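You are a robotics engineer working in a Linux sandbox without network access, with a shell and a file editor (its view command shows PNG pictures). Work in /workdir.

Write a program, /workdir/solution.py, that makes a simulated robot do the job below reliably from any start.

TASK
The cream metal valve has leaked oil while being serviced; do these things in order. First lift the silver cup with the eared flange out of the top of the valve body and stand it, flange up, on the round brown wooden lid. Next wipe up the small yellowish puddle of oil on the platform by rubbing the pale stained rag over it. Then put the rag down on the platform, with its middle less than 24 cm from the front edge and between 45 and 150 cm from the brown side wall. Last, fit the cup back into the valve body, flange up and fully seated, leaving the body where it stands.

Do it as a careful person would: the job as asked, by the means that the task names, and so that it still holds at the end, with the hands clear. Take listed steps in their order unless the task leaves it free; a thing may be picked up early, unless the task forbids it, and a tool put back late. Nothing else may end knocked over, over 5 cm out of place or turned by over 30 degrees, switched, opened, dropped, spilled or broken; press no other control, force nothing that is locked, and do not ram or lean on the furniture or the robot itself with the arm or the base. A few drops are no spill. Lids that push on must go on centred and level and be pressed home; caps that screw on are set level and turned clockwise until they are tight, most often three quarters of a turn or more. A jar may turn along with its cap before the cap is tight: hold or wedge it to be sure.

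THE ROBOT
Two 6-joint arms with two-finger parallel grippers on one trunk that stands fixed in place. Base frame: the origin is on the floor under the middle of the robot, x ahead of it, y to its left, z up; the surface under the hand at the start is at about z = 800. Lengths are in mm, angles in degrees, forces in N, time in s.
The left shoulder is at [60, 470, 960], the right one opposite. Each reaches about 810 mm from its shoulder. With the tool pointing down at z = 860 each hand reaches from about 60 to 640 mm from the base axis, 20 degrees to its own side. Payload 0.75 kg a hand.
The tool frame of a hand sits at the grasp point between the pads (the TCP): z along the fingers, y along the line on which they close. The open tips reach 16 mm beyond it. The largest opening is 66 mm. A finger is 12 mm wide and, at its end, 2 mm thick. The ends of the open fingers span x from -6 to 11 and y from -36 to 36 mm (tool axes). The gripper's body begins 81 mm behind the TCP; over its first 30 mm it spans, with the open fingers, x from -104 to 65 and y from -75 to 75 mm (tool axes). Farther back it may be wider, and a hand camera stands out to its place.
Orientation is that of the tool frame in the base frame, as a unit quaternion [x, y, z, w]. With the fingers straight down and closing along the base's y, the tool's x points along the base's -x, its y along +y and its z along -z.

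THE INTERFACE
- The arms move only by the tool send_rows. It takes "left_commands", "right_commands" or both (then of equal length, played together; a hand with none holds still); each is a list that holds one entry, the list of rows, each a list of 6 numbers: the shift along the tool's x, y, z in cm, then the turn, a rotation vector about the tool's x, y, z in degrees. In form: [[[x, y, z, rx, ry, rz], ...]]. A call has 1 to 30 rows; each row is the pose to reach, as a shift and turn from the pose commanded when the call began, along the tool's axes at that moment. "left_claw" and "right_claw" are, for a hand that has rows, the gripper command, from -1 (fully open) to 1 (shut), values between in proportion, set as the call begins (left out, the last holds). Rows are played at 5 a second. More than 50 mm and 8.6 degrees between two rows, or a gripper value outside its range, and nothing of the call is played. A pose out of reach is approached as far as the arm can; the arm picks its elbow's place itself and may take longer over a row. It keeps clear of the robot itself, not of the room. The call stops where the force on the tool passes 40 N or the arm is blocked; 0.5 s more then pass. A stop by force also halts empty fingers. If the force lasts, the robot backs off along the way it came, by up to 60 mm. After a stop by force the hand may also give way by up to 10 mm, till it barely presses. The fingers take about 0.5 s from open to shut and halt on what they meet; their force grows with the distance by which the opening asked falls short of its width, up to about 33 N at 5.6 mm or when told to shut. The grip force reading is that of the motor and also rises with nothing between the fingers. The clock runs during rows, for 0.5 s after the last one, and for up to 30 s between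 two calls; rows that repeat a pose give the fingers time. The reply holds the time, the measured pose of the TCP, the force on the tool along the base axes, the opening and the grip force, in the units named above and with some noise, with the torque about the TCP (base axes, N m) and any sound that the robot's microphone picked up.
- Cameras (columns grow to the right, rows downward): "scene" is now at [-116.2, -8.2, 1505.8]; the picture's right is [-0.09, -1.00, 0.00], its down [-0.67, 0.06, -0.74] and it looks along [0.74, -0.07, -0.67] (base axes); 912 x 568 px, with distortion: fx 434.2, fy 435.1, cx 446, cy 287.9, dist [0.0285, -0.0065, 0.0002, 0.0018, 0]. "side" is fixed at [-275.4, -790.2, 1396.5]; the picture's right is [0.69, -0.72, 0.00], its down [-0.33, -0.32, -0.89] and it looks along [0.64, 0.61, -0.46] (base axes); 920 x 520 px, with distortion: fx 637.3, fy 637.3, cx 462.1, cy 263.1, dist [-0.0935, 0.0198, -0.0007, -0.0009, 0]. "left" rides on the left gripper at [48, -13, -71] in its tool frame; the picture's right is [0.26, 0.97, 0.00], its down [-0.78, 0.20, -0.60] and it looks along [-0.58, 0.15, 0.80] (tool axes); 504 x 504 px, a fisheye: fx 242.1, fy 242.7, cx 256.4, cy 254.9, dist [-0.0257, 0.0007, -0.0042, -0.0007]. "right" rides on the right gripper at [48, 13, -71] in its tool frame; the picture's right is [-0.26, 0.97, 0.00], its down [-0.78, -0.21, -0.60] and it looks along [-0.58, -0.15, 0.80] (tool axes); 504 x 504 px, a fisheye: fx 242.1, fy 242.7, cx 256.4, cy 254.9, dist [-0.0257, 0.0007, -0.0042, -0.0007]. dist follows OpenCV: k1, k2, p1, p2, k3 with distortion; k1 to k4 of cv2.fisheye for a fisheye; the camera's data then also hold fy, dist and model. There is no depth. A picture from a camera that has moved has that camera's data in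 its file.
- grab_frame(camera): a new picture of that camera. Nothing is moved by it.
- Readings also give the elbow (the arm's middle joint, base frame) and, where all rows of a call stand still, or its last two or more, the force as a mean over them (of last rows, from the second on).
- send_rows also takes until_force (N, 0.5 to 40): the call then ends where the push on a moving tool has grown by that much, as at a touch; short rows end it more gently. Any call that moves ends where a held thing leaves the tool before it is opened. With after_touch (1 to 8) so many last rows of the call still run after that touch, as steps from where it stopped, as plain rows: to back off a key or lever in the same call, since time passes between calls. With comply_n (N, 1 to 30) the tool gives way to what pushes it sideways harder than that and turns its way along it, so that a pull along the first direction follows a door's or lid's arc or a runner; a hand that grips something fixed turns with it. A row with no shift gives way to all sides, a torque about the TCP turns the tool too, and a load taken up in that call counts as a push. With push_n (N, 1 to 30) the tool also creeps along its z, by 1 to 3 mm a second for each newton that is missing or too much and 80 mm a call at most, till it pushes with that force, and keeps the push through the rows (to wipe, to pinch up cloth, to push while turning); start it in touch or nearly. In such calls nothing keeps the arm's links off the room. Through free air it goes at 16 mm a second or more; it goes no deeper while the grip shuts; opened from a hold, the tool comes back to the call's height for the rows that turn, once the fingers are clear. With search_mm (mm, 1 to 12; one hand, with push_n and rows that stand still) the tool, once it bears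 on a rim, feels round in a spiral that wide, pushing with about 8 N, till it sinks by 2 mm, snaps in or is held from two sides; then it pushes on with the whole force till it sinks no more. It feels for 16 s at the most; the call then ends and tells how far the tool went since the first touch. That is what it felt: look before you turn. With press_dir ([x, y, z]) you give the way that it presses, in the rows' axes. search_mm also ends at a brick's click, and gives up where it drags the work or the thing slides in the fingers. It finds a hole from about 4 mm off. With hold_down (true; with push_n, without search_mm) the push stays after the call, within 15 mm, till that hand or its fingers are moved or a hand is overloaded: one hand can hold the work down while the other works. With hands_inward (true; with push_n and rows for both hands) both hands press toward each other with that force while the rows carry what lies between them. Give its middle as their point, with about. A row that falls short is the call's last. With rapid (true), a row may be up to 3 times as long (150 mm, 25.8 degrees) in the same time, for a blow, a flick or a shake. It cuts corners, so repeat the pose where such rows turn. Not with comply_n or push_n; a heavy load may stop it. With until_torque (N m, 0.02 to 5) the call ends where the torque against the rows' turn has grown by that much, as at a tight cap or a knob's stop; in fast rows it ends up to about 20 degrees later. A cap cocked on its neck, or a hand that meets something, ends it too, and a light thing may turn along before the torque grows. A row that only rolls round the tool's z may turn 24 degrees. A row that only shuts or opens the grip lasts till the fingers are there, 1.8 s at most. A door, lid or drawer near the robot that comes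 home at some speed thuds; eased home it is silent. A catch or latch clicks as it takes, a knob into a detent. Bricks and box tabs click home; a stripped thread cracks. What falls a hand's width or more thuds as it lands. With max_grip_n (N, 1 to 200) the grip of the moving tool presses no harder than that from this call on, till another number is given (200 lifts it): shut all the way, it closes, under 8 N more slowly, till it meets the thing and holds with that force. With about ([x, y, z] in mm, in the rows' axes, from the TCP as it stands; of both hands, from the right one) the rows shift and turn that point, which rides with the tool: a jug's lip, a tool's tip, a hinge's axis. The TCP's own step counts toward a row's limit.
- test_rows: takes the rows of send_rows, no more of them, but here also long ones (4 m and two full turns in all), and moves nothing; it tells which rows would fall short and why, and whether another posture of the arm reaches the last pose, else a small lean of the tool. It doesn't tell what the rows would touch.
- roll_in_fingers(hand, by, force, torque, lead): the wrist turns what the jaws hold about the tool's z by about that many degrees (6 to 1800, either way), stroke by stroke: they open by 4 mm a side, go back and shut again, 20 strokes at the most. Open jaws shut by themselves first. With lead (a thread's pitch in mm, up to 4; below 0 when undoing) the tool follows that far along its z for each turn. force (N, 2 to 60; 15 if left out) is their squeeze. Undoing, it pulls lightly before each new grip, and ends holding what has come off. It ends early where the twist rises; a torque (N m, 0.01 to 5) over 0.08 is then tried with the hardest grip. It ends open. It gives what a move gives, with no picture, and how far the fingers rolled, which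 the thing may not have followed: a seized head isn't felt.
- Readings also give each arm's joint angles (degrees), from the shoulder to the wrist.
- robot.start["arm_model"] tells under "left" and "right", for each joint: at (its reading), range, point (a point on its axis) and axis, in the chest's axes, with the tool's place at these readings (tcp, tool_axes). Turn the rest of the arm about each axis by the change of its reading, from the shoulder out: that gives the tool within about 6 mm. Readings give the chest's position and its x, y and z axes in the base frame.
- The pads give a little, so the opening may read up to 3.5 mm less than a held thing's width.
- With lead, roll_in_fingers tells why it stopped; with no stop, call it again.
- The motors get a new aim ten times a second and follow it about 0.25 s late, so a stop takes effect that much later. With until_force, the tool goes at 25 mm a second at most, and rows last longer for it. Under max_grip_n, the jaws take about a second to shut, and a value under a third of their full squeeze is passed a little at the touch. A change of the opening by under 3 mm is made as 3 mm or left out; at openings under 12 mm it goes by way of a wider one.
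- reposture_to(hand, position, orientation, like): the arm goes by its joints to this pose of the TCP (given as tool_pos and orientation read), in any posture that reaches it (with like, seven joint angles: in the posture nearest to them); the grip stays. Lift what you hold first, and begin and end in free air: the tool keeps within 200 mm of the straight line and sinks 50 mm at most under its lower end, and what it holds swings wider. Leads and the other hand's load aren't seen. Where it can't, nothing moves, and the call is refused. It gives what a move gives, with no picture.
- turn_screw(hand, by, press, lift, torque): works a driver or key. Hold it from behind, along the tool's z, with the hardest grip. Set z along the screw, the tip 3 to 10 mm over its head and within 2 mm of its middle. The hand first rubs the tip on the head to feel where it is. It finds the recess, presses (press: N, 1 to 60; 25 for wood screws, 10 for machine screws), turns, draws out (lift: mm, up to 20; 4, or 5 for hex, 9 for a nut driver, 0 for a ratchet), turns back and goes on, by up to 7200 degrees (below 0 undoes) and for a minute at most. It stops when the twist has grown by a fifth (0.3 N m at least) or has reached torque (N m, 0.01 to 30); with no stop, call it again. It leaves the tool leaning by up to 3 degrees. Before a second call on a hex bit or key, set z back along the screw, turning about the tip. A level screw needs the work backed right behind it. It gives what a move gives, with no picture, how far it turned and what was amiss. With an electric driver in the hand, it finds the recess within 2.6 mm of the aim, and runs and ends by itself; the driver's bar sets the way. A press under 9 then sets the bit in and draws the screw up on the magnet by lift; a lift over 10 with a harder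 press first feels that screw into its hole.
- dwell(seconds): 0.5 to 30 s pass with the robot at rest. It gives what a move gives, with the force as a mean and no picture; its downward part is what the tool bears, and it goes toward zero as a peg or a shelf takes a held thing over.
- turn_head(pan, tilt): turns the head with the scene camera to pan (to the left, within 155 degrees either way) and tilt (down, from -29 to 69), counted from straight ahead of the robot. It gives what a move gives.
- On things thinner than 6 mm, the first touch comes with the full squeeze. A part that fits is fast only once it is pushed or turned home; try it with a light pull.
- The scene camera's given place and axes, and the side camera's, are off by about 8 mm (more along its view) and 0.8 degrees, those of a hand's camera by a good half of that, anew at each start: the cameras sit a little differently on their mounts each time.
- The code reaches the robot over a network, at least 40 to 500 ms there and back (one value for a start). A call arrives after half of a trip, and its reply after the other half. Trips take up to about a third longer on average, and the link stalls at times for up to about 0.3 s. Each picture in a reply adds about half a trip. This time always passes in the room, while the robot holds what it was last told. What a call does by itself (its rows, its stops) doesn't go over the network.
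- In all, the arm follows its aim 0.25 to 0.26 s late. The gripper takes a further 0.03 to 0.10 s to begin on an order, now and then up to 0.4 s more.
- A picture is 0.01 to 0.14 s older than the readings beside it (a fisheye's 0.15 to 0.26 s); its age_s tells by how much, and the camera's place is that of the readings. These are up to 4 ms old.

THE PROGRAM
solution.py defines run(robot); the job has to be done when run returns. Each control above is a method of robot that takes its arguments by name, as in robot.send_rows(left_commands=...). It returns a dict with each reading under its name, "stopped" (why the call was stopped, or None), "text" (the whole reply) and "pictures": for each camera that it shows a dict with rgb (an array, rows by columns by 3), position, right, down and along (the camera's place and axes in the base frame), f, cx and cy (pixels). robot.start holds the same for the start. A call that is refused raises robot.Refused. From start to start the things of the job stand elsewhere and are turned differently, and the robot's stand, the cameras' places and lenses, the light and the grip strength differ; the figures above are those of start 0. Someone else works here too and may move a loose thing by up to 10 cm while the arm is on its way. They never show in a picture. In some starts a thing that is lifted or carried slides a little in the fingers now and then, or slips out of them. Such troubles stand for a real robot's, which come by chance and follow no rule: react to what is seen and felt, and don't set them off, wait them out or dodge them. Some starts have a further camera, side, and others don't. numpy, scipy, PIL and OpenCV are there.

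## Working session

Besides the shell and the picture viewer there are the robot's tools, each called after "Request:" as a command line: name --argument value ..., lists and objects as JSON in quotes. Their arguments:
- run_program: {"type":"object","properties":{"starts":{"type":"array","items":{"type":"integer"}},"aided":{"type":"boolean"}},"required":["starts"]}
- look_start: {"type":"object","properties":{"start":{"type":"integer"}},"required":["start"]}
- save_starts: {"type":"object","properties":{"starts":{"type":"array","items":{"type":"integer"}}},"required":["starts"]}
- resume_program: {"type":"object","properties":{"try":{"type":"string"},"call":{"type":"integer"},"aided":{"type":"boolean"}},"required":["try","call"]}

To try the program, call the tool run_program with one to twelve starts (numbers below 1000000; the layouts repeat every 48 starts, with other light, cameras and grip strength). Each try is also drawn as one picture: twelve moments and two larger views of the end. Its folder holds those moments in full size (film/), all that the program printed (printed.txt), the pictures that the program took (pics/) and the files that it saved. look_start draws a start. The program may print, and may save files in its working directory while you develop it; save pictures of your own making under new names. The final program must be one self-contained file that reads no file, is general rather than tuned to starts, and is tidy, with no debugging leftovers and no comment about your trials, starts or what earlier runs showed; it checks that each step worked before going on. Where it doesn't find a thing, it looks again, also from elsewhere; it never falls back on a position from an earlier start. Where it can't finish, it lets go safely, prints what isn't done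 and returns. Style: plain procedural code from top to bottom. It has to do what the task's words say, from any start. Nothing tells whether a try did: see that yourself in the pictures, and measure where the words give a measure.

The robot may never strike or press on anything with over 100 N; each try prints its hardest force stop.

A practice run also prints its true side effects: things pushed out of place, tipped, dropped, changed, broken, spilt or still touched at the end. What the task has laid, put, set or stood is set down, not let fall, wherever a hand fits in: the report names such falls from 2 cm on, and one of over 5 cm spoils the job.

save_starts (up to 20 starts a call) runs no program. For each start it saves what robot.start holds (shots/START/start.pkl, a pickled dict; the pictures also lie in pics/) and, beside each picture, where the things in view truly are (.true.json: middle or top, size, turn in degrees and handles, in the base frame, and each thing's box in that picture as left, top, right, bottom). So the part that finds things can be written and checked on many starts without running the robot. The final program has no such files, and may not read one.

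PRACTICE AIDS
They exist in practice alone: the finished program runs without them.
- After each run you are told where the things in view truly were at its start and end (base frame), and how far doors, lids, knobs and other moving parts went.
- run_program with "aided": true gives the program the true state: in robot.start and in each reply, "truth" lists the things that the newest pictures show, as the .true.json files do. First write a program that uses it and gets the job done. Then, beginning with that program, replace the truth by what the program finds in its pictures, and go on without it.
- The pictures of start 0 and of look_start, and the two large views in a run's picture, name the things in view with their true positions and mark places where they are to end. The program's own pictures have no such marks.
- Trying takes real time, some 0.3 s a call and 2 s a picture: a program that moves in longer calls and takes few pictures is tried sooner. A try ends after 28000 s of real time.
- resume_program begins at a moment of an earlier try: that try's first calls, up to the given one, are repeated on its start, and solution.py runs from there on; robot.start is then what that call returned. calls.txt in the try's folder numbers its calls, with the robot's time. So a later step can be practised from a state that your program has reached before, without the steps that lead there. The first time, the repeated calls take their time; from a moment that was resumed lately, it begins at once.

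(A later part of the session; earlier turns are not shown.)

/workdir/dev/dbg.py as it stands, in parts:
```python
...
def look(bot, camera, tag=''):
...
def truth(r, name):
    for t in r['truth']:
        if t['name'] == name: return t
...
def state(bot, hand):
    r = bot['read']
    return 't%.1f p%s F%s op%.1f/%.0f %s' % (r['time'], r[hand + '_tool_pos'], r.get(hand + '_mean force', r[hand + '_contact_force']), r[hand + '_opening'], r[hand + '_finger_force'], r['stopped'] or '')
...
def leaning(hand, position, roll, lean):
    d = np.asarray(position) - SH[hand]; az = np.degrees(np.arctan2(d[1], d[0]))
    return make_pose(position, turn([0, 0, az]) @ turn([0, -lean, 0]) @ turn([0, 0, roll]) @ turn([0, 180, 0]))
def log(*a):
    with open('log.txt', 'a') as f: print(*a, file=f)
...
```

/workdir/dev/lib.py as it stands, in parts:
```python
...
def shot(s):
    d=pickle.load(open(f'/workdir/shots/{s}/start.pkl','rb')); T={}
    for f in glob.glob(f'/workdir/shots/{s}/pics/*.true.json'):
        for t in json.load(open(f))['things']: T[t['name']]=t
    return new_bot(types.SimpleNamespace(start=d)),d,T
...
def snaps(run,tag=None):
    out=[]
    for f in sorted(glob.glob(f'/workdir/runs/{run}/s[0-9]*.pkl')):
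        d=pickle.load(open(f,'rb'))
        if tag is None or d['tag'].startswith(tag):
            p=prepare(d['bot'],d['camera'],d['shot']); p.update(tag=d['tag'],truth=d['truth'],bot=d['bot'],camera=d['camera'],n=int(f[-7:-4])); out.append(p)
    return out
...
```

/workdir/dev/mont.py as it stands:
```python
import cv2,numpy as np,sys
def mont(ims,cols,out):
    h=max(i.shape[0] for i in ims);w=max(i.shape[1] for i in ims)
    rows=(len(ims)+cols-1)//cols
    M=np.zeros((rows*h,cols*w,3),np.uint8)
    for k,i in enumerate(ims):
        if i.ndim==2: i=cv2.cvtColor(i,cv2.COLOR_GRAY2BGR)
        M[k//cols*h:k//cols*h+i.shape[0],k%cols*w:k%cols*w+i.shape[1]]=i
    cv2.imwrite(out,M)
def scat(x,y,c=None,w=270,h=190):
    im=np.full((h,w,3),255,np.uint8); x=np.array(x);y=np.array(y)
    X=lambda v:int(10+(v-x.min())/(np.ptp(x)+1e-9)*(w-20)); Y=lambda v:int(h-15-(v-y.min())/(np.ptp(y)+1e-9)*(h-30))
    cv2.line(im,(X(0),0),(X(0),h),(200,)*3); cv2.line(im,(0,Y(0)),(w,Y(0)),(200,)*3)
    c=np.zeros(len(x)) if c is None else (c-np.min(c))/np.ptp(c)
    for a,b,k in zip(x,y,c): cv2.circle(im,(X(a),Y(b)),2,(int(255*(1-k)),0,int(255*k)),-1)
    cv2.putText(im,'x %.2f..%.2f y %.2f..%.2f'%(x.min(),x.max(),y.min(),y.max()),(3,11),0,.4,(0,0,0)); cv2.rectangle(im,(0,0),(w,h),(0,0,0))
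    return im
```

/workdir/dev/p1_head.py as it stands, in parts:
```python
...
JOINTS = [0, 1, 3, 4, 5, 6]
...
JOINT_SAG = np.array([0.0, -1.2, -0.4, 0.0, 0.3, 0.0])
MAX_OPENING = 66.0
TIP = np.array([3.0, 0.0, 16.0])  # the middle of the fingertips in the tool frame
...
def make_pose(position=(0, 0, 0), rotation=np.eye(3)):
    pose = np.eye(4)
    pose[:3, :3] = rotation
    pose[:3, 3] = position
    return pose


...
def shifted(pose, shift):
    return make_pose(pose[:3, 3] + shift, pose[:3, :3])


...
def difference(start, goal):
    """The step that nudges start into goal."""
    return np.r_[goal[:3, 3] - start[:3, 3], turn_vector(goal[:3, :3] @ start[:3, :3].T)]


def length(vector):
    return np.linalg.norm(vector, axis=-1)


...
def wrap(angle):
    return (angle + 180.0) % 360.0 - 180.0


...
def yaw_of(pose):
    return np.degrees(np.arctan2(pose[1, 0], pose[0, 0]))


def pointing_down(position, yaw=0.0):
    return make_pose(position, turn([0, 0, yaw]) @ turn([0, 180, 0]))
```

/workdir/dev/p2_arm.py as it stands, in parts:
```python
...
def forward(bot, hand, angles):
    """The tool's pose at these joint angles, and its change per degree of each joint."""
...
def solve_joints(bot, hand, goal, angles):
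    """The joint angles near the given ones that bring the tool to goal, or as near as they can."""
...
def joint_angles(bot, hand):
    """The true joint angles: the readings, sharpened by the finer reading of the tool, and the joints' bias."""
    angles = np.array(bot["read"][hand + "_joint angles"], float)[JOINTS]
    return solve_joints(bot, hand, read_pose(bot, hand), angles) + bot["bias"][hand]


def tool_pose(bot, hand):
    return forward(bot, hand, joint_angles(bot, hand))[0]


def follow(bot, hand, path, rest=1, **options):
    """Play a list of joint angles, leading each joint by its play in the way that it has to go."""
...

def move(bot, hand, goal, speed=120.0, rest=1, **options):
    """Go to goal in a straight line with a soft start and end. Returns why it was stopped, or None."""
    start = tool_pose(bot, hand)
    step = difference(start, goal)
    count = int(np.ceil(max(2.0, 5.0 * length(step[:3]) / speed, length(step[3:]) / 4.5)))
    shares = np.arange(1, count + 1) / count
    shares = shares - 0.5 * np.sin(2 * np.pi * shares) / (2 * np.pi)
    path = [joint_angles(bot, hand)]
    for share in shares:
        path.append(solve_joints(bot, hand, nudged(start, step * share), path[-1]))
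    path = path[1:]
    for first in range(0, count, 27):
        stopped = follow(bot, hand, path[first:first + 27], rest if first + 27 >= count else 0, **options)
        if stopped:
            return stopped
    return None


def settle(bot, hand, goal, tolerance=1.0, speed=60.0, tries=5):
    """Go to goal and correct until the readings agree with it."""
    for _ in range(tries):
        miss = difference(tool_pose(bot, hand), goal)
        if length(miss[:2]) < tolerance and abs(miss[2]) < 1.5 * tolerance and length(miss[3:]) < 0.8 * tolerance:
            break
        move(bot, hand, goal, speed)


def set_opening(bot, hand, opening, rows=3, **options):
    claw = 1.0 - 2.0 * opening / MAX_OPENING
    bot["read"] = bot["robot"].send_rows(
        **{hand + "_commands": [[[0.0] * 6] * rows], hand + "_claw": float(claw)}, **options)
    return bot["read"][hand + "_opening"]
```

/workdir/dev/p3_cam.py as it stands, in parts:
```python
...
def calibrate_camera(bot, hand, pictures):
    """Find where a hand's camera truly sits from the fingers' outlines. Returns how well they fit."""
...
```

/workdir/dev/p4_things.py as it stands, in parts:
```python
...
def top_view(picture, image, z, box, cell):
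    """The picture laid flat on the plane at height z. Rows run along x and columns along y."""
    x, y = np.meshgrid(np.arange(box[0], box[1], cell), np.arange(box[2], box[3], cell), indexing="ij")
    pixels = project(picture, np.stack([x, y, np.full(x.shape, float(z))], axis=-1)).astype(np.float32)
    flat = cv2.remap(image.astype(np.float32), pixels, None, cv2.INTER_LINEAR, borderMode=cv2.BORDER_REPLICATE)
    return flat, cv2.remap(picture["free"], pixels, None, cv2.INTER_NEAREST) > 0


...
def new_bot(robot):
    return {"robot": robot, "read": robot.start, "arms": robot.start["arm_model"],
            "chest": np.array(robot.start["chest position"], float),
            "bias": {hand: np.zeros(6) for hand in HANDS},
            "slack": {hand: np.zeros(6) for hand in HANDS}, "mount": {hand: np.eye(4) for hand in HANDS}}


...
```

```bash
cd /workdir/dev; python3 - <<'E'
s=open('p2_arm.py').read()
a=s.index('def move('); b=s.index('def settle(')
s=s[:a]+'''def posture(bot, hand, goal):
    """The joint angles for goal with the elbow up, and by how many degrees they stay within their ranges."""
    model = bot["arms"][hand]
    way = goal[:3, 3] - 200.0 * goal[:3, 2] - shoulder(bot, hand)
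    waist = np.degrees(np.arctan2(way[1], way[0])) * model["axis"][0][2]
    angles = np.array([waist, 20.0, 80.0, 0.0, 80.0, 0.0])
    angles[5] = wrap(yaw_of(goal) - yaw_of(forward(bot, hand, angles)[0]))
    angles = wrap(solve_joints(bot, hand, goal, angles))
    low, high = np.array(model["range"], float)[JOINTS].T
    miss = length(difference(forward(bot, hand, angles)[0], goal))
    return angles, -miss if miss > 1.0 else float(np.min([angles - low - JOINT_RESERVE, high - angles]))


def shoulder(bot, hand):
    return bot["chest"] + bot["arms"][hand]["point"][1]


def move(bot, hand, goal, speed=150.0, rest=1, **options):
    """Go to goal in a straight line with a soft start and end. Returns why it was stopped, or None."""
    start, first = tool_pose(bot, hand), joint_angles(bot, hand)
    swing, shift = posture(bot, hand, goal)[0] - first, goal[:3, 3] - start[:3, 3]
    count = int(np.ceil(max(2.0, 5.0 * length(shift) / speed, (abs(swing[0]) + length(swing[3:])) / 4.5)))
    shares = np.arange(1, count + 1) / count
    path = []
    for share in shares - 0.5 * np.sin(2 * np.pi * shares) / (2 * np.pi):
        angles = first + swing * share
        pose = make_pose(start[:3, 3] + shift * share, forward(bot, hand, angles)[0][:3, :3])
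        path.append(solve_joints(bot, hand, pose, angles))
    for index in range(0, count, 27):
        stopped = follow(bot, hand, path[index:index + 27], rest if index + 27 >= count else 0, **options)
        if stopped:
            return stopped
    return None


'''+s[b:]
open('p2_arm.py','w').write(s)
s=open('p1_head.py').read()
s=s.replace("MAX_OPENING =","JOINT_RESERVE = np.array([0.0, 0.0, 20.0, 0.0, 0.0, 0.0])\nMAX_OPENING =")
open('p1_head.py','w').write(s)
E
cat > t3.py <<'E'
from lib import *
bot,d,T=shot(0)
for e in (2,10,15,18,20,25,30,40,60):
    p=forward(bot,'left',np.array([0,50,e,0,70,0.]))[0]; w=p[:3,3]-200*p[:3,2]; print(e,length(w-shoulder(bot,'left')))
t=time.time(); print(posture(bot,'right',pointing_down([579,-228,900],30)),time.time()-t)
t=time.time(); print(posture(bot,'right',pointing_down([779,-228,900],30)),time.time()-t)
E
python3 t3.py
cat > e7.py <<'E'
def run(robot):
    bot = new_bot(robot); rag = np.array(truth(robot.start, 'wiping rag')['centre']); log(truth(robot.start, 'wiping rag'))
    move(bot, 'left', leaning('left', [300, 420, 1080], 0, 0))
    move(bot, 'right', leaning('right', [300, -480, 1100], 0, 0))
    robot.turn_head(pan=0, tilt=52); look(bot, 'scene', 'scene')
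    a = look(bot, 'right', 'cal'); set_opening(bot, 'right', 25); b = look(bot, 'right', 'cal'); set_opening(bot, 'right', 66); log(calibrate_camera(bot, 'right', [a, b]))
    move(bot, 'right', leaning('right', [380, -130, 950], 0, 0)); look(bot, 'right', 'puddle')
    move(bot, 'right', leaning('right', [380, -130, 950], 0, -25)); look(bot, 'right', 'puddle')
    move(bot, 'right', leaning('right', rag + [-60, 0, 170], 0, -10)); look(bot, 'right', 'rag')
    move(bot, 'right', leaning('right', rag + [-120, 0, 60], 0, 0)); look(bot, 'right', 'rag')
    move(bot, 'right', leaning('right', rag + [-20, -100, 70], 70, 0)); look(bot, 'right', 'rag')
    move(bot, 'right', leaning('right', rag + [-20, 0, 60], 0, 0)); look(bot, 'right', 'rag')
E
./mk e7.py
```

```text
2 603.7444026319345
10 605.6873010580479
15 605.4032837437867
18 604.6796401457327
20 603.9669595934614
25 601.381063538893
30 597.650519452921
40 586.7860672022967
60 551.7779714798015
(array([24.99, 51.89, 37.85, -0.  , 90.31, -5.06]), 15.852335108622952) 0.005455493927001953
(array([18.58, 62.9 , 20.  ,  0.06, 94.27, -8.46]), np.float64(-158.0564685860445)) 0.021383047103881836
```

Request:
run_program --starts '[0]' --aided true

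```text
start 0: the program ran to its end; ended at 46 s after 28 calls; force stops 0; side effects: none; picture: runs/011_start0/film.png
truly, at the start (base frame, mm): flanged cup middle [284.0, 60.0, 905.0], turned -114.0 degrees; wooden lid middle [361.0, 291.0, 819.0], turned 85.0 degrees; wiping rag middle [579.0, -228.0, 806.0], its own corners [[458.0, -143.0, 801.0], [508.0, -322.0, 801.0], [663.0, -364.0, 801.0], [610.0, -90.0, 801.0]], 78% lying open; platform front strip top [340.0, -100.0, 800.0], turned -90.0 degrees; valve body seat top [291.0, 58.0, 877.0], turned -102.0 degrees; valve body middle [284.0, 61.0, 841.0], turned -102.0 degrees
truly, at the end (base frame, mm): flanged cup middle [284.0, 60.0, 905.0], turned -114.0 degrees; wooden lid middle [361.0, 291.0, 819.0], turned 85.0 degrees; wiping rag middle [579.0, -228.0, 806.0], its own corners [[458.0, -143.0, 801.0], [508.0, -322.0, 801.0], [663.0, -364.0, 801.0], [610.0, -90.0, 801.0]], 78% lying open; platform front strip top [340.0, -100.0, 800.0], turned -90.0 degrees; valve body seat top [291.0, 58.0, 877.0], turned -102.0 degrees; brown cotton waste middle [758.0, -436.0, 812.0]; wide brakeshoe middle [837.0, -412.0, 829.0], turned 69.0 degrees; nut middle [614.0, -565.0, 818.0], turned -50.0 degrees; nut middle [666.0, -565.0, 818.0], turned -70.0 degrees; wire brush middle [515.0, -550.0, 820.0], turned -86.0 degrees; steel parts dish middle [640.0, -580.0, 821.0], turned -90.0 degrees; flake of brake lining middle [548.0, 396.0, 801.0], turned -82.0 degrees; flat iron bar middle [932.0, -249.0, 802.0], turned 11.0 degrees; nut middle [640.0, -610.0, 818.0], turned -90.0 degrees; valve body middle [284.0, 61.0, 841.0], turned -102.0 degrees; pale cotton waste middle [616.0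, 474.0, 825.0]
truly, parts that move: degreaser spray trigger turns from 0 (shut) to 20 (open) degrees: -0 at the start, -0 to -0 on the way, -0 at the end
```

```bash
cd /workdir/dev; cat ../runs/011*/log.txt; cat > t3.py <<'E'
from lib import *
S=snaps('011_start0')
mont([p['rgb'][:,:,::-1] for p in S[3:]],3,'m.png')
cv2.imwrite('m2.png',cv2.resize(S[0]['rgb'][:,:,::-1],None,fx=1.7,fy=1.7,interpolation=cv2.INTER_CUBIC))
E
python3 t3.py
```

```text
{'name': 'wiping rag', 'centre': [579.0, -228.0, 806.0], 'corners': [[663.0, -364.0, 801.0], [610.0, -90.0, 801.0], [458.0, -143.0, 801.0], [508.0, -322.0, 801.0]], 'top_z': 827.0, 'own_corners': [[458.0, -143.0, 801.0], [508.0, -322.0, 801.0], [663.0, -364.0, 801.0], [610.0, -90.0, 801.0]], 'lies_open': 0.78}
0.8286475708002803
```

View /workdir/dev/m.png

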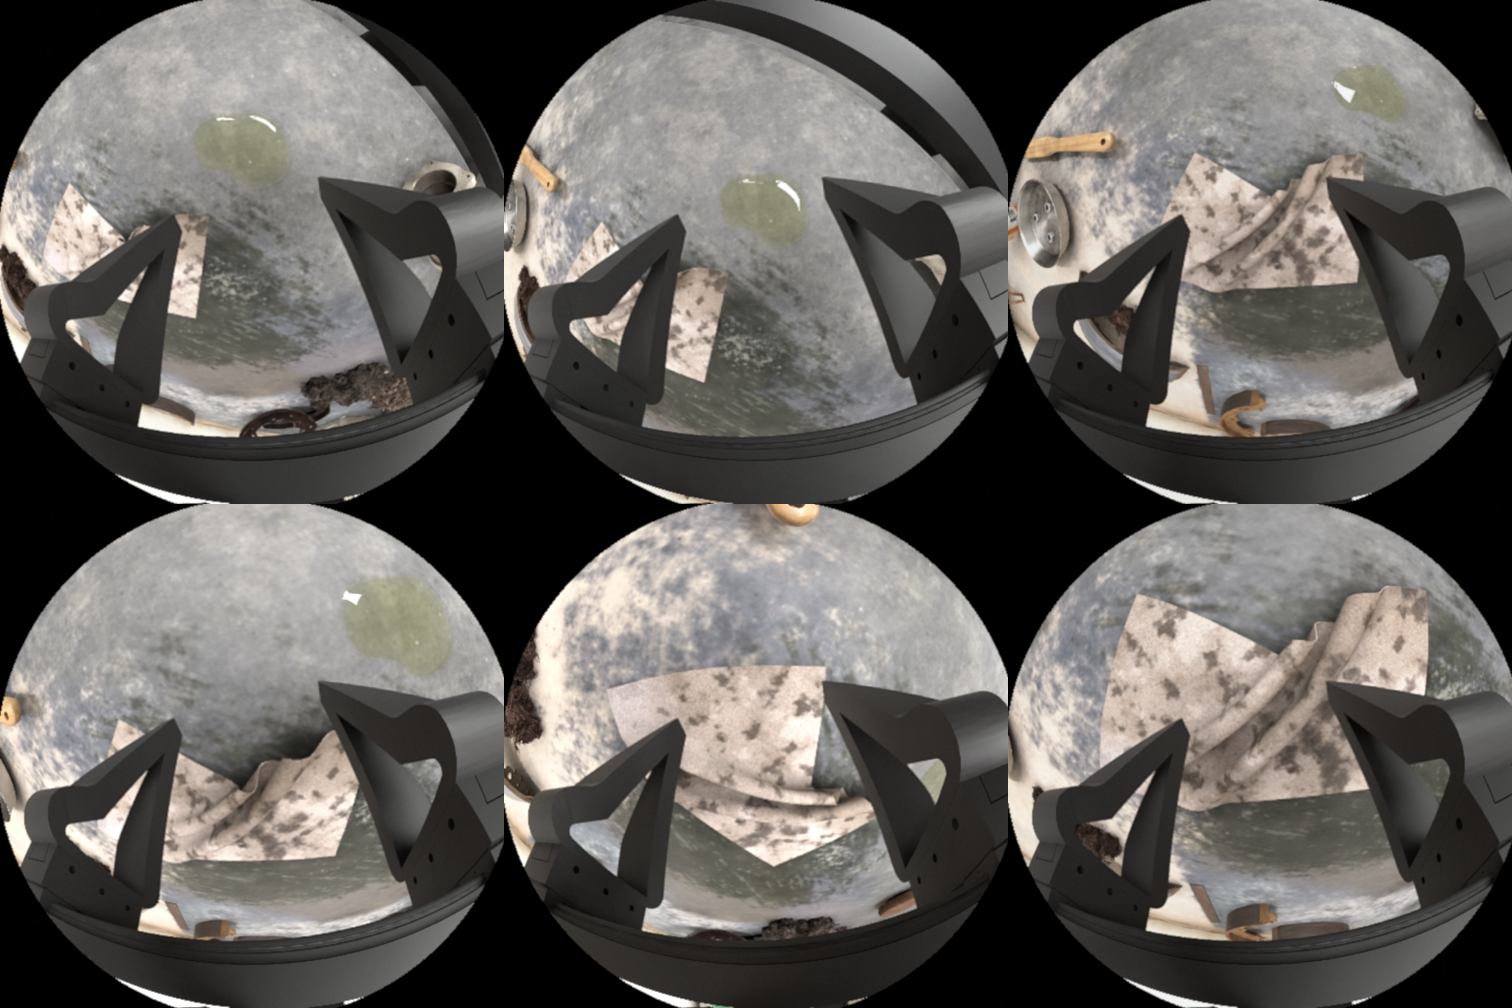

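View /workdir/dev/m2.png

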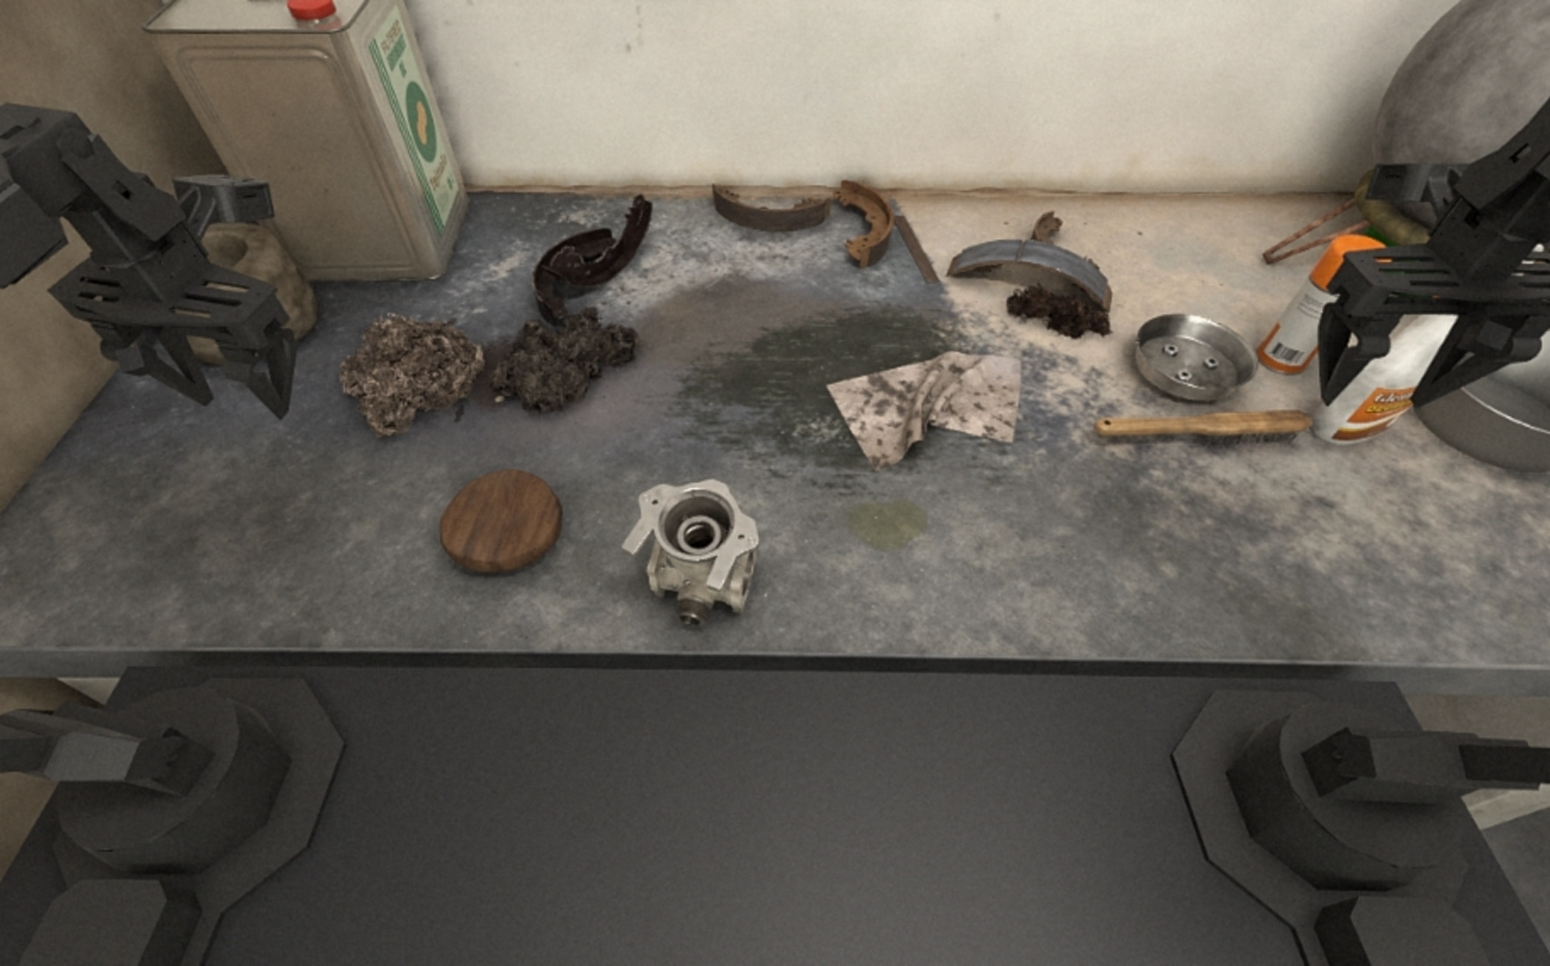

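```bash
cd /workdir/dev; cat >> lib.py <<'E'
def topim(p,box=(200,720,-560,460),z=800,cell=1.,grid=50):
    f,fr=top_view(p,p['rgb'][:,:,::-1],z,box,cell); f[~fr]*=.3; im=np.ascontiguousarray(f[::-1,::-1].astype(np.uint8))
    if grid:
        for x in range(0,1000,grid):
            for y in range(-1000,1000,grid): cv2.circle(im,(int((box[3]-y)/cell),int((box[1]-x)/cell)),2 if x%100==0 and y%100==0 else 1,(0,0,255) if y else (255,0,0),-1)
    return im
E
cat > t3.py <<'E'
from lib import *
S=snaps('011_start0')
mont([topim(S[i],(300,700,-400,0),cell=.7) for i in (0,3,5)],3,'m.png')
E
python3 t3.py
cat > e7.py <<'E'
def run(robot):
    bot = new_bot(robot); h = 'right'
    def st(tag, cams=('scene', 'left')):
        for c in cams: look(bot, c, tag)
        log(tag, state(bot, h), bot['truth'].get('wiping rag'))
    move(bot, 'left', leaning('left', [420, 40, 900], 0, 55))
    g = pointing_down([555, -215, 819], -25)
    move(bot, h, shifted(g, [0, 0, 60])); settle(bot, h, g); st('down')
    set_opening(bot, h, 0); st('shut')
    move(bot, h, shifted(g, [-40, 0, 70])); st('lift')
    move(bot, h, shifted(g, [-100, 0, 190])); st('lift')
    p = pointing_down([375, -130, 819], -25)
    move(bot, h, shifted(p, [0, -60, 190])); move(bot, h, shifted(p, [0, -60, 60])); st('low')
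    move(bot, h, shifted(p, [0, -60, 2]), 60); st('low')
    move(bot, h, shifted(p, [0, 40, 0]), 60); st('wipe')
    move(bot, h, shifted(p, [0, -200, 0]), 80); st('wipe')
E
./mk e7.py
```

```text
(no output)
```

View /workdir/dev/m.png

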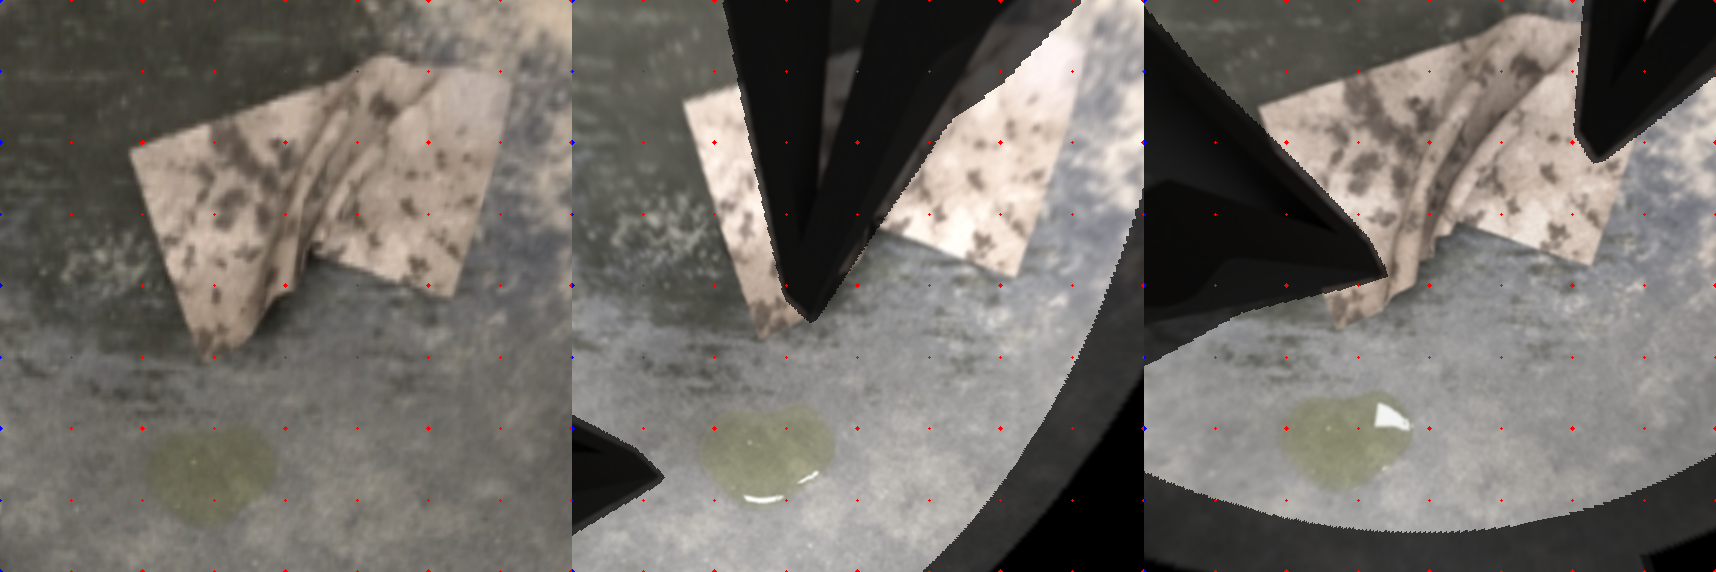

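Request:
resume_program --try "011_start0" --call 28 --aided true

```text
start 0: the program ran to its end; ended at 92 s after 38 calls; force stops 0; side effects: valve cup is still touched; rag is still touched; picture: runs/012_start0/film.png
truly, at the start (base frame, mm): flanged cup middle [284.0, 60.0, 905.0], turned -114.0 degrees; wooden lid middle [361.0, 291.0, 819.0], turned 85.0 degrees; wiping rag middle [579.0, -228.0, 806.0], its own corners [[458.0, -143.0, 801.0], [508.0, -322.0, 801.0], [663.0, -364.0, 801.0], [610.0, -90.0, 801.0]], 78% lying open; platform front strip top [340.0, -100.0, 800.0], turned -90.0 degrees; valve body seat top [291.0, 58.0, 877.0], turned -102.0 degrees; valve body middle [284.0, 61.0, 841.0], turned -102.0 degrees
truly, at the end (base frame, mm): flanged cup middle [299.0, 47.0, 906.0], turned -120.0 degrees; wooden lid middle [361.0, 291.0, 819.0], turned 85.0 degrees; wiping rag middle [387.0, -317.0, 812.0], its own corners [[349.0, -246.0, 800.0], [420.0, -402.0, 801.0], [463.0, -291.0, 801.0], [369.0, -346.0, 800.0]], 26% lying open; platform front strip top [340.0, -100.0, 800.0], turned -90.0 degrees; valve body seat top [301.0, 47.0, 878.0], turned -105.0 degrees; valve body middle [287.0, 52.0, 844.0], turned -105.0 degrees; wire brush middle [515.0, -550.0, 820.0], turned -86.0 degrees; oily cotton waste middle [639.0, 273.0, 819.0]; nut middle [614.0, -565.0, 818.0], turned -50.0 degrees; steel parts dish middle [640.0, -580.0, 821.0], turned -90.0 degrees; nut middle [666.0, -565.0, 818.0], turned -70.0 degrees; flake of brake lining middle [548.0, 396.0, 801.0], turned -82.0 degrees; nut middle [640.0, -610.0, 818.0], turned -90.0 degrees; brown cotton waste middle [758.0, -436.0, 812.0]
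truly, parts that move: degreaser spray trigger turns from 0 (shut) to 20 (open) degrees: -0 at the start, -0 to -0 on the way, -0 at the end
```

```bash
cd /workdir/dev; cut -c1-260 ../runs/012*/log.txt; cat > t3.py <<'E'
from lib import *
S=snaps('012_start0')
ims=[cv2.resize(p['rgb'][120:400,380:660,::-1],(440,440),interpolation=cv2.INTER_CUBIC) if p['camera']=='scene' else cv2.resize(p['rgb'][400:120:-1,400:120:-1,::-1],(440,440)) for p in S]
mont(ims[0::2][:4]+ims[1::2][:4]+ims[0::2][4:]+ims[1::2][4:],4,'m.png')
E
python3 t3.py
```

```text
down t61.2 p[554.0, -215.0, 818.5] F[15.15, 7.59, -2.41] op65.4/0  {'name': 'wiping rag', 'centre': [578.0, -228.0, 806.0], 'corners': [[663.0, -364.0, 801.0], [609.0, -89.0, 801.0], [458.0, -144.0, 801.0], [508.0, -322.0, 801.0]], 'top_z': 827.0, 'own_corners
shut t68.5 p[552.7, -215.7, 820.6] F[-2.6, -1.63, -0.13] op3.1/8  {'name': 'wiping rag', 'centre': [572.0, -238.0, 807.0], 'corners': [[658.0, -364.0, 801.0], [592.0, -115.0, 801.0], [443.0, -175.0, 802.0], [506.0, -312.0, 801.0]], 'top_z': 834.0, 'own_corners
lift t71.1 p[512.1, -215.3, 879.2] F[20.13, 10.37, -3.62] op3.1/7  {'name': 'wiping rag', 'centre': [532.0, -229.0, 840.0], 'corners': [[619.0, -215.0, 850.0], [404.0, -177.0, 847.0], [476.0, -290.0, 802.0], [636.0, -311.0, 801.0]], 'top_z': 892.0, 'own_corner
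lift t74.3 p[455.8, -214.9, 1011.4] F[2.28, 0.43, -7.99] op3.1/8  {'name': 'wiping rag', 'centre': [463.0, -221.0, 957.0], 'corners': [[532.0, -235.0, 943.0], [435.0, -160.0, 940.0], [392.0, -184.0, 932.0], [438.0, -282.0, 909.0]], 'top_z': 1024.0, 'own_corner
low t79.3 p[373.6, -189.5, 881.2] F[1.6, 0.93, 6.09] op3.1/8  {'name': 'wiping rag', 'centre': [382.0, -197.0, 836.0], 'corners': [[440.0, -171.0, 830.0], [324.0, -146.0, 816.0], [327.0, -235.0, 801.0], [423.0, -236.0, 800.0]], 'top_z': 894.0, 'own_corners': [
low t82.6 p[374.8, -188.2, 820.8] F[1.09, 1.68, 6.7] op3.1/8  {'name': 'wiping rag', 'centre': [383.0, -199.0, 811.0], 'corners': [[443.0, -176.0, 801.0], [328.0, -129.0, 804.0], [329.0, -237.0, 803.0], [424.0, -236.0, 801.0]], 'top_z': 837.0, 'own_corners': [
wipe t86.6 p[375.0, -91.2, 818.8] F[-10.51, -14.71, 2.74] op3.1/8  {'name': 'wiping rag', 'centre': [381.0, -138.0, 811.0], 'corners': [[455.0, -142.0, 801.0], [329.0, -77.0, 810.0], [312.0, -160.0, 801.0], [421.0, -236.0, 801.0]], 'top_z': 833.0, 'own_corners
wipe t91.7 p[374.6, -327.8, 818.5] F[12.29, 7.41, -4.98] op3.1/8  {'name': 'wiping rag', 'centre': [387.0, -317.0, 812.0], 'corners': [[463.0, -291.0, 801.0], [349.0, -246.0, 800.0], [316.0, -316.0, 822.0], [420.0, -402.0, 801.0]], 'top_z': 843.0, 'own_corners
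```

View /workdir/dev/m.png

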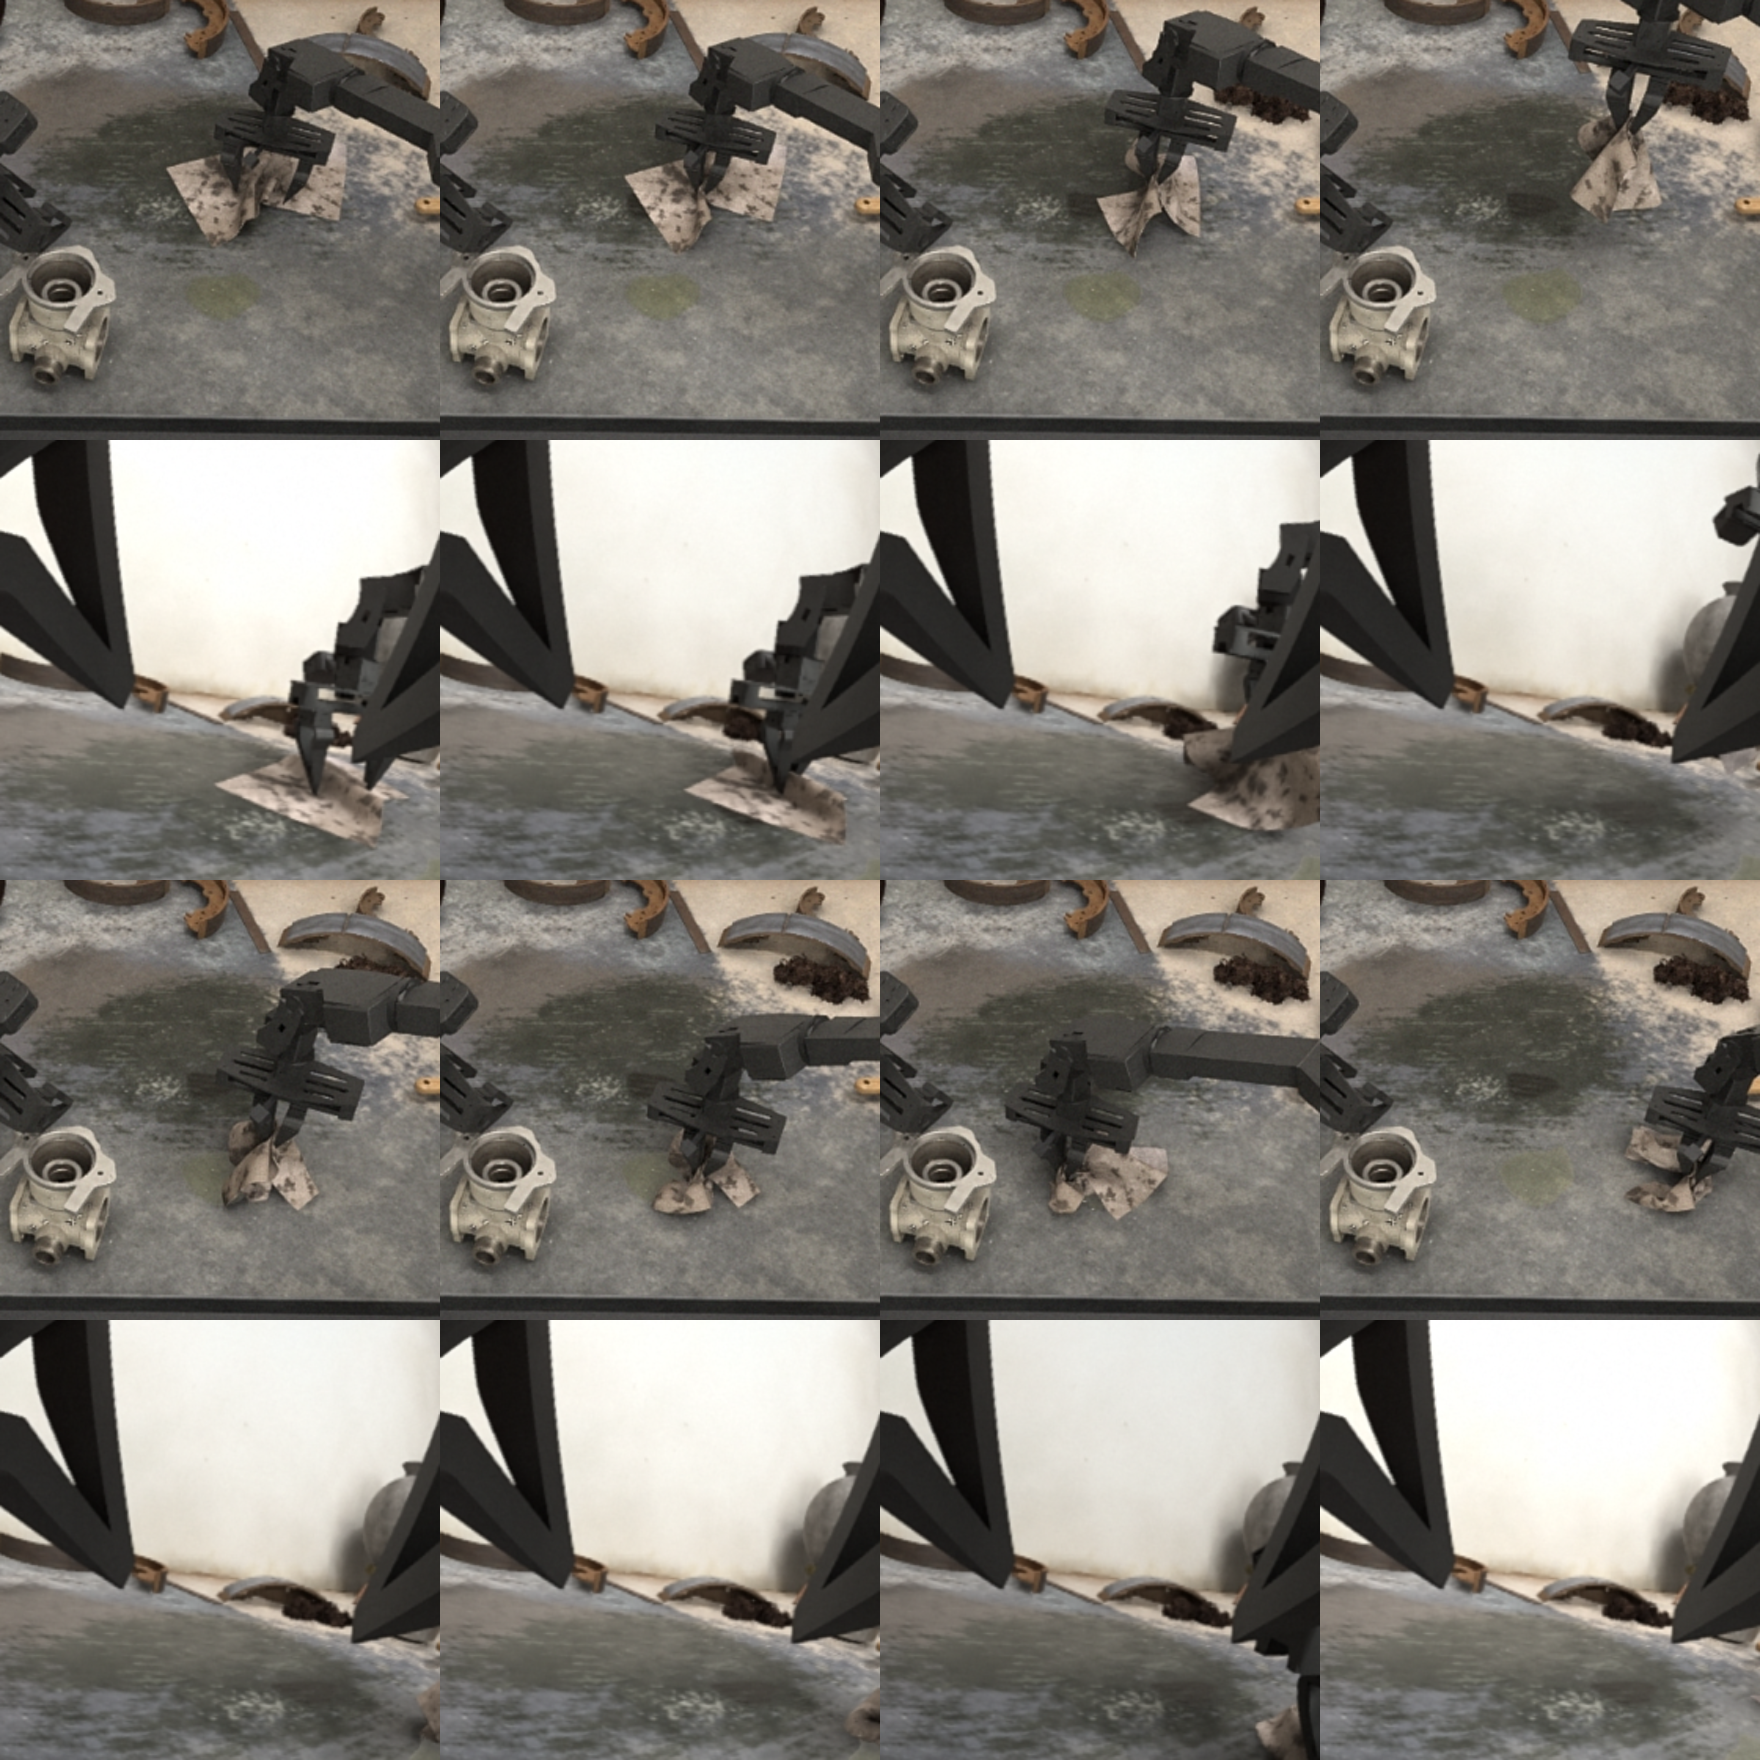

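```bash
cd /workdir/dev; cat > e7.py <<'E'
def run(robot):
    bot = new_bot(robot); h = 'right'
    def st(tag, cams=('scene',)):
        for c in cams: look(bot, c, tag)
        log(tag, state(bot, h))
    g = pointing_down([555, -215, 819], -25)
    move(bot, h, shifted(g, [0, 0, 60])); settle(bot, h, g)
    set_opening(bot, h, 0)
    move(bot, h, shifted(g, [-100, 0, 150]))
    p = pointing_down([385, -135, 819], -25)
    move(bot, h, shifted(p, [0, -60, 130]))
    for dx, n in ((0, 1), (0, 2), (20, 2), (-20, 2)):
        move(bot, h, shifted(p, [dx, -60, 2]), 80)
        move(bot, h, shifted(p, [dx, -60, 0]), 20, rest=6, push_n=8); st('push', ())
        for k in range(n):
            for dy in (50, -60):
                t = tool_pose(bot, h); move(bot, h, shifted(p, [dx, dy, t[2, 3] - 819]), 60, push_n=8); st('wipe', ())
        log(bot['read']['text'])
        st('down', ('right',))
        move(bot, h, shifted(p, [0, -200, 40]), 120); st('look')
        move(bot, 'left', leaning('left', [380, -40, 1010], 0, 25)); st('look', ('left',)); move(bot, 'left', leaning('left', [380, 150, 1040], 0, 0))
E
./mk e7.py
```

```text
(no output)
```

Request:
resume_program --try "011_start0" --call 28 --aided true

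```text
start 0: the program ran to its end; ended at 160 s after 61 calls; force stops 0; side effects: rag is still touched; picture: runs/013_start0/film.png
truly, at the start (base frame, mm): flanged cup middle [284.0, 60.0, 905.0], turned -114.0 degrees; wooden lid middle [361.0, 291.0, 819.0], turned 85.0 degrees; wiping rag middle [579.0, -228.0, 806.0], its own corners [[458.0, -143.0, 801.0], [508.0, -322.0, 801.0], [663.0, -364.0, 801.0], [610.0, -90.0, 801.0]], 78% lying open; platform front strip top [340.0, -100.0, 800.0], turned -90.0 degrees; valve body seat top [291.0, 58.0, 877.0], turned -102.0 degrees; valve body middle [284.0, 61.0, 841.0], turned -102.0 degrees
truly, at the end (base frame, mm): flanged cup middle [284.0, 60.0, 905.0], turned -114.0 degrees; wooden lid middle [361.0, 291.0, 819.0], turned 85.0 degrees; wiping rag middle [388.0, -350.0, 820.0], its own corners [[338.0, -324.0, 800.0], [344.0, -349.0, 801.0], [402.0, -316.0, 800.0], [348.0, -359.0, 800.0]], 14% lying open; platform front strip top [340.0, -100.0, 800.0], turned -90.0 degrees; valve body seat top [291.0, 58.0, 877.0], turned -102.0 degrees; valve body middle [284.0, 61.0, 841.0], turned -102.0 degrees; wire brush middle [515.0, -550.0, 820.0], turned -86.0 degrees; nut middle [614.0, -565.0, 818.0], turned -50.0 degrees; steel parts dish middle [640.0, -580.0, 821.0], turned -90.0 degrees; nut middle [666.0, -565.0, 818.0], turned -70.0 degrees; oily cotton waste middle [639.0, 273.0, 819.0]; nut middle [640.0, -610.0, 818.0], turned -90.0 degrees; flake of brake lining middle [548.0, 396.0, 801.0], turned -82.0 degrees; brown cotton waste middle [758.0, -436.0, 812.0]; degreaser spray trigger middle [527.0, -716.0, 1025.0], turned to -0.0 degrees (shut 0.0, open 20.0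); degreaser spray middle [540.0, -750.0, 935.0], turned -70.0 degrees
truly, parts that move: degreaser spray trigger turns from 0 (shut) to 20 (open) degrees: -0 at the start, -0 to -0 on the way, -0 at the end
```

```bash
cd /workdir/dev; cut -c1-200 ../runs/013*/log.txt | head -40; cat > t3.py <<'E'
from lib import *
S=snaps('013_start0')
ims=[topim(p,(285,485,-235,-35),cell=.5,grid=0) if p['camera']!='right' else cv2.resize(p['rgb'][:,:,::-1],(400,400)) for p in S]
mont(ims[0::3]+ims[1::3]+ims[2::3],4,'m.png')
E
python3 t3.py
```

```text
push t67.6 p[385.7, -192.5, 819.6] F[-1.52, -0.22, 14.07] op3.1/8 
wipe t70.2 p[390.0, -89.4, 819.7] F[-10.1, -17.9, 11.6] op3.1/8 
wipe t72.8 p[383.8, -177.6, 819.4] F[10.2, 16.4, 14.5] op3.3/8 
time: 72.8
left_tool_pos: [296.8, 420.1, 1083.8]
left_orientation: [0.1, 0.995, 0.0, 0.011]
left_contact_force: [1.7, -0.7, 0.5]
left_torque: [0.02, -0.01, -0.01]
left_opening: 66.0
left_finger_force: 0.1
left_joint angles: [12.1, -22.8, 0.0, 108.3, -0.2, 93.3, 0.5]
left_elbow: [0.0, 483.1, 1259.9]
right_tool_pos: [383.8, -177.6, 819.4]
right_orientation: [0.21, 0.978, 0.022, 0.006]
right_contact_force: [10.2, 16.4, 14.5]
right_torque: [-0.11, 0.49, -0.14]
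right_opening: 3.3
right_finger_force: 8.3
right_joint angles: [41.6, 26.9, 0.0, 100.3, 1.3, 50.4, 65.0]
right_elbow: [201.0, -344.9, 1201.1]
right joints allow a turn about the tool's z of: [110.0, -240.0]
chest position: [-0.3, 0.3, 960.1]
chest axes: [[1.0, 0.0, 0.0002], [0.0, 1.0, -0.0002], [-0.0002, 0.0002, 1.0]]
head pan, tilt: [0.0, 51.9]
down t73.8 p[383.8, -177.9, 819.4] F[9.22, 14.93, 13.82] op3.3/9 
look t76.5 p[381.1, -346.4, 845.4] F[12.6, 6.4, -6.8] op3.1/8 
look t81.7 p[379.9, -347.3, 846.1] F[4.8, 2.84, -6.42] op3.1/8 
push t89.5 p[388.7, -191.6, 817.2] F[4.68, 2.3, 13.72] op3.3/8 
wipe t92.0 p[386.6, -90.0, 817.1] F[-9.4, -17.2, 12.2] op3.3/9 
wipe t94.6 p[383.4, -178.3, 817.6] F[9.9, 16.1, 13.6] op3.1/7 
wipe t97.0 p[387.6, -102.7, 816.3] F[-9.7, -16.9, 11.4] op3.3/8 
wipe t99.4 p[382.7, -178.6, 817.5] F[8.6, 15.3, 14.3] op3.1/8 
time: 99.4
left_tool_pos: [379.0, 152.0, 1041.6]
left_orientation: [0.383, 0.924, 0.0, 0.003]
left_contact_force: [7.7, -8.2, -0.3]
left_torque: [-0.04, -0.03, 0.04]
left_opening: 66.0
left_finger_force: 0.0
left_joint angles: [45.0, 18.2, 0.0, 69.0, -0.1, 92.6, -0.1]
```

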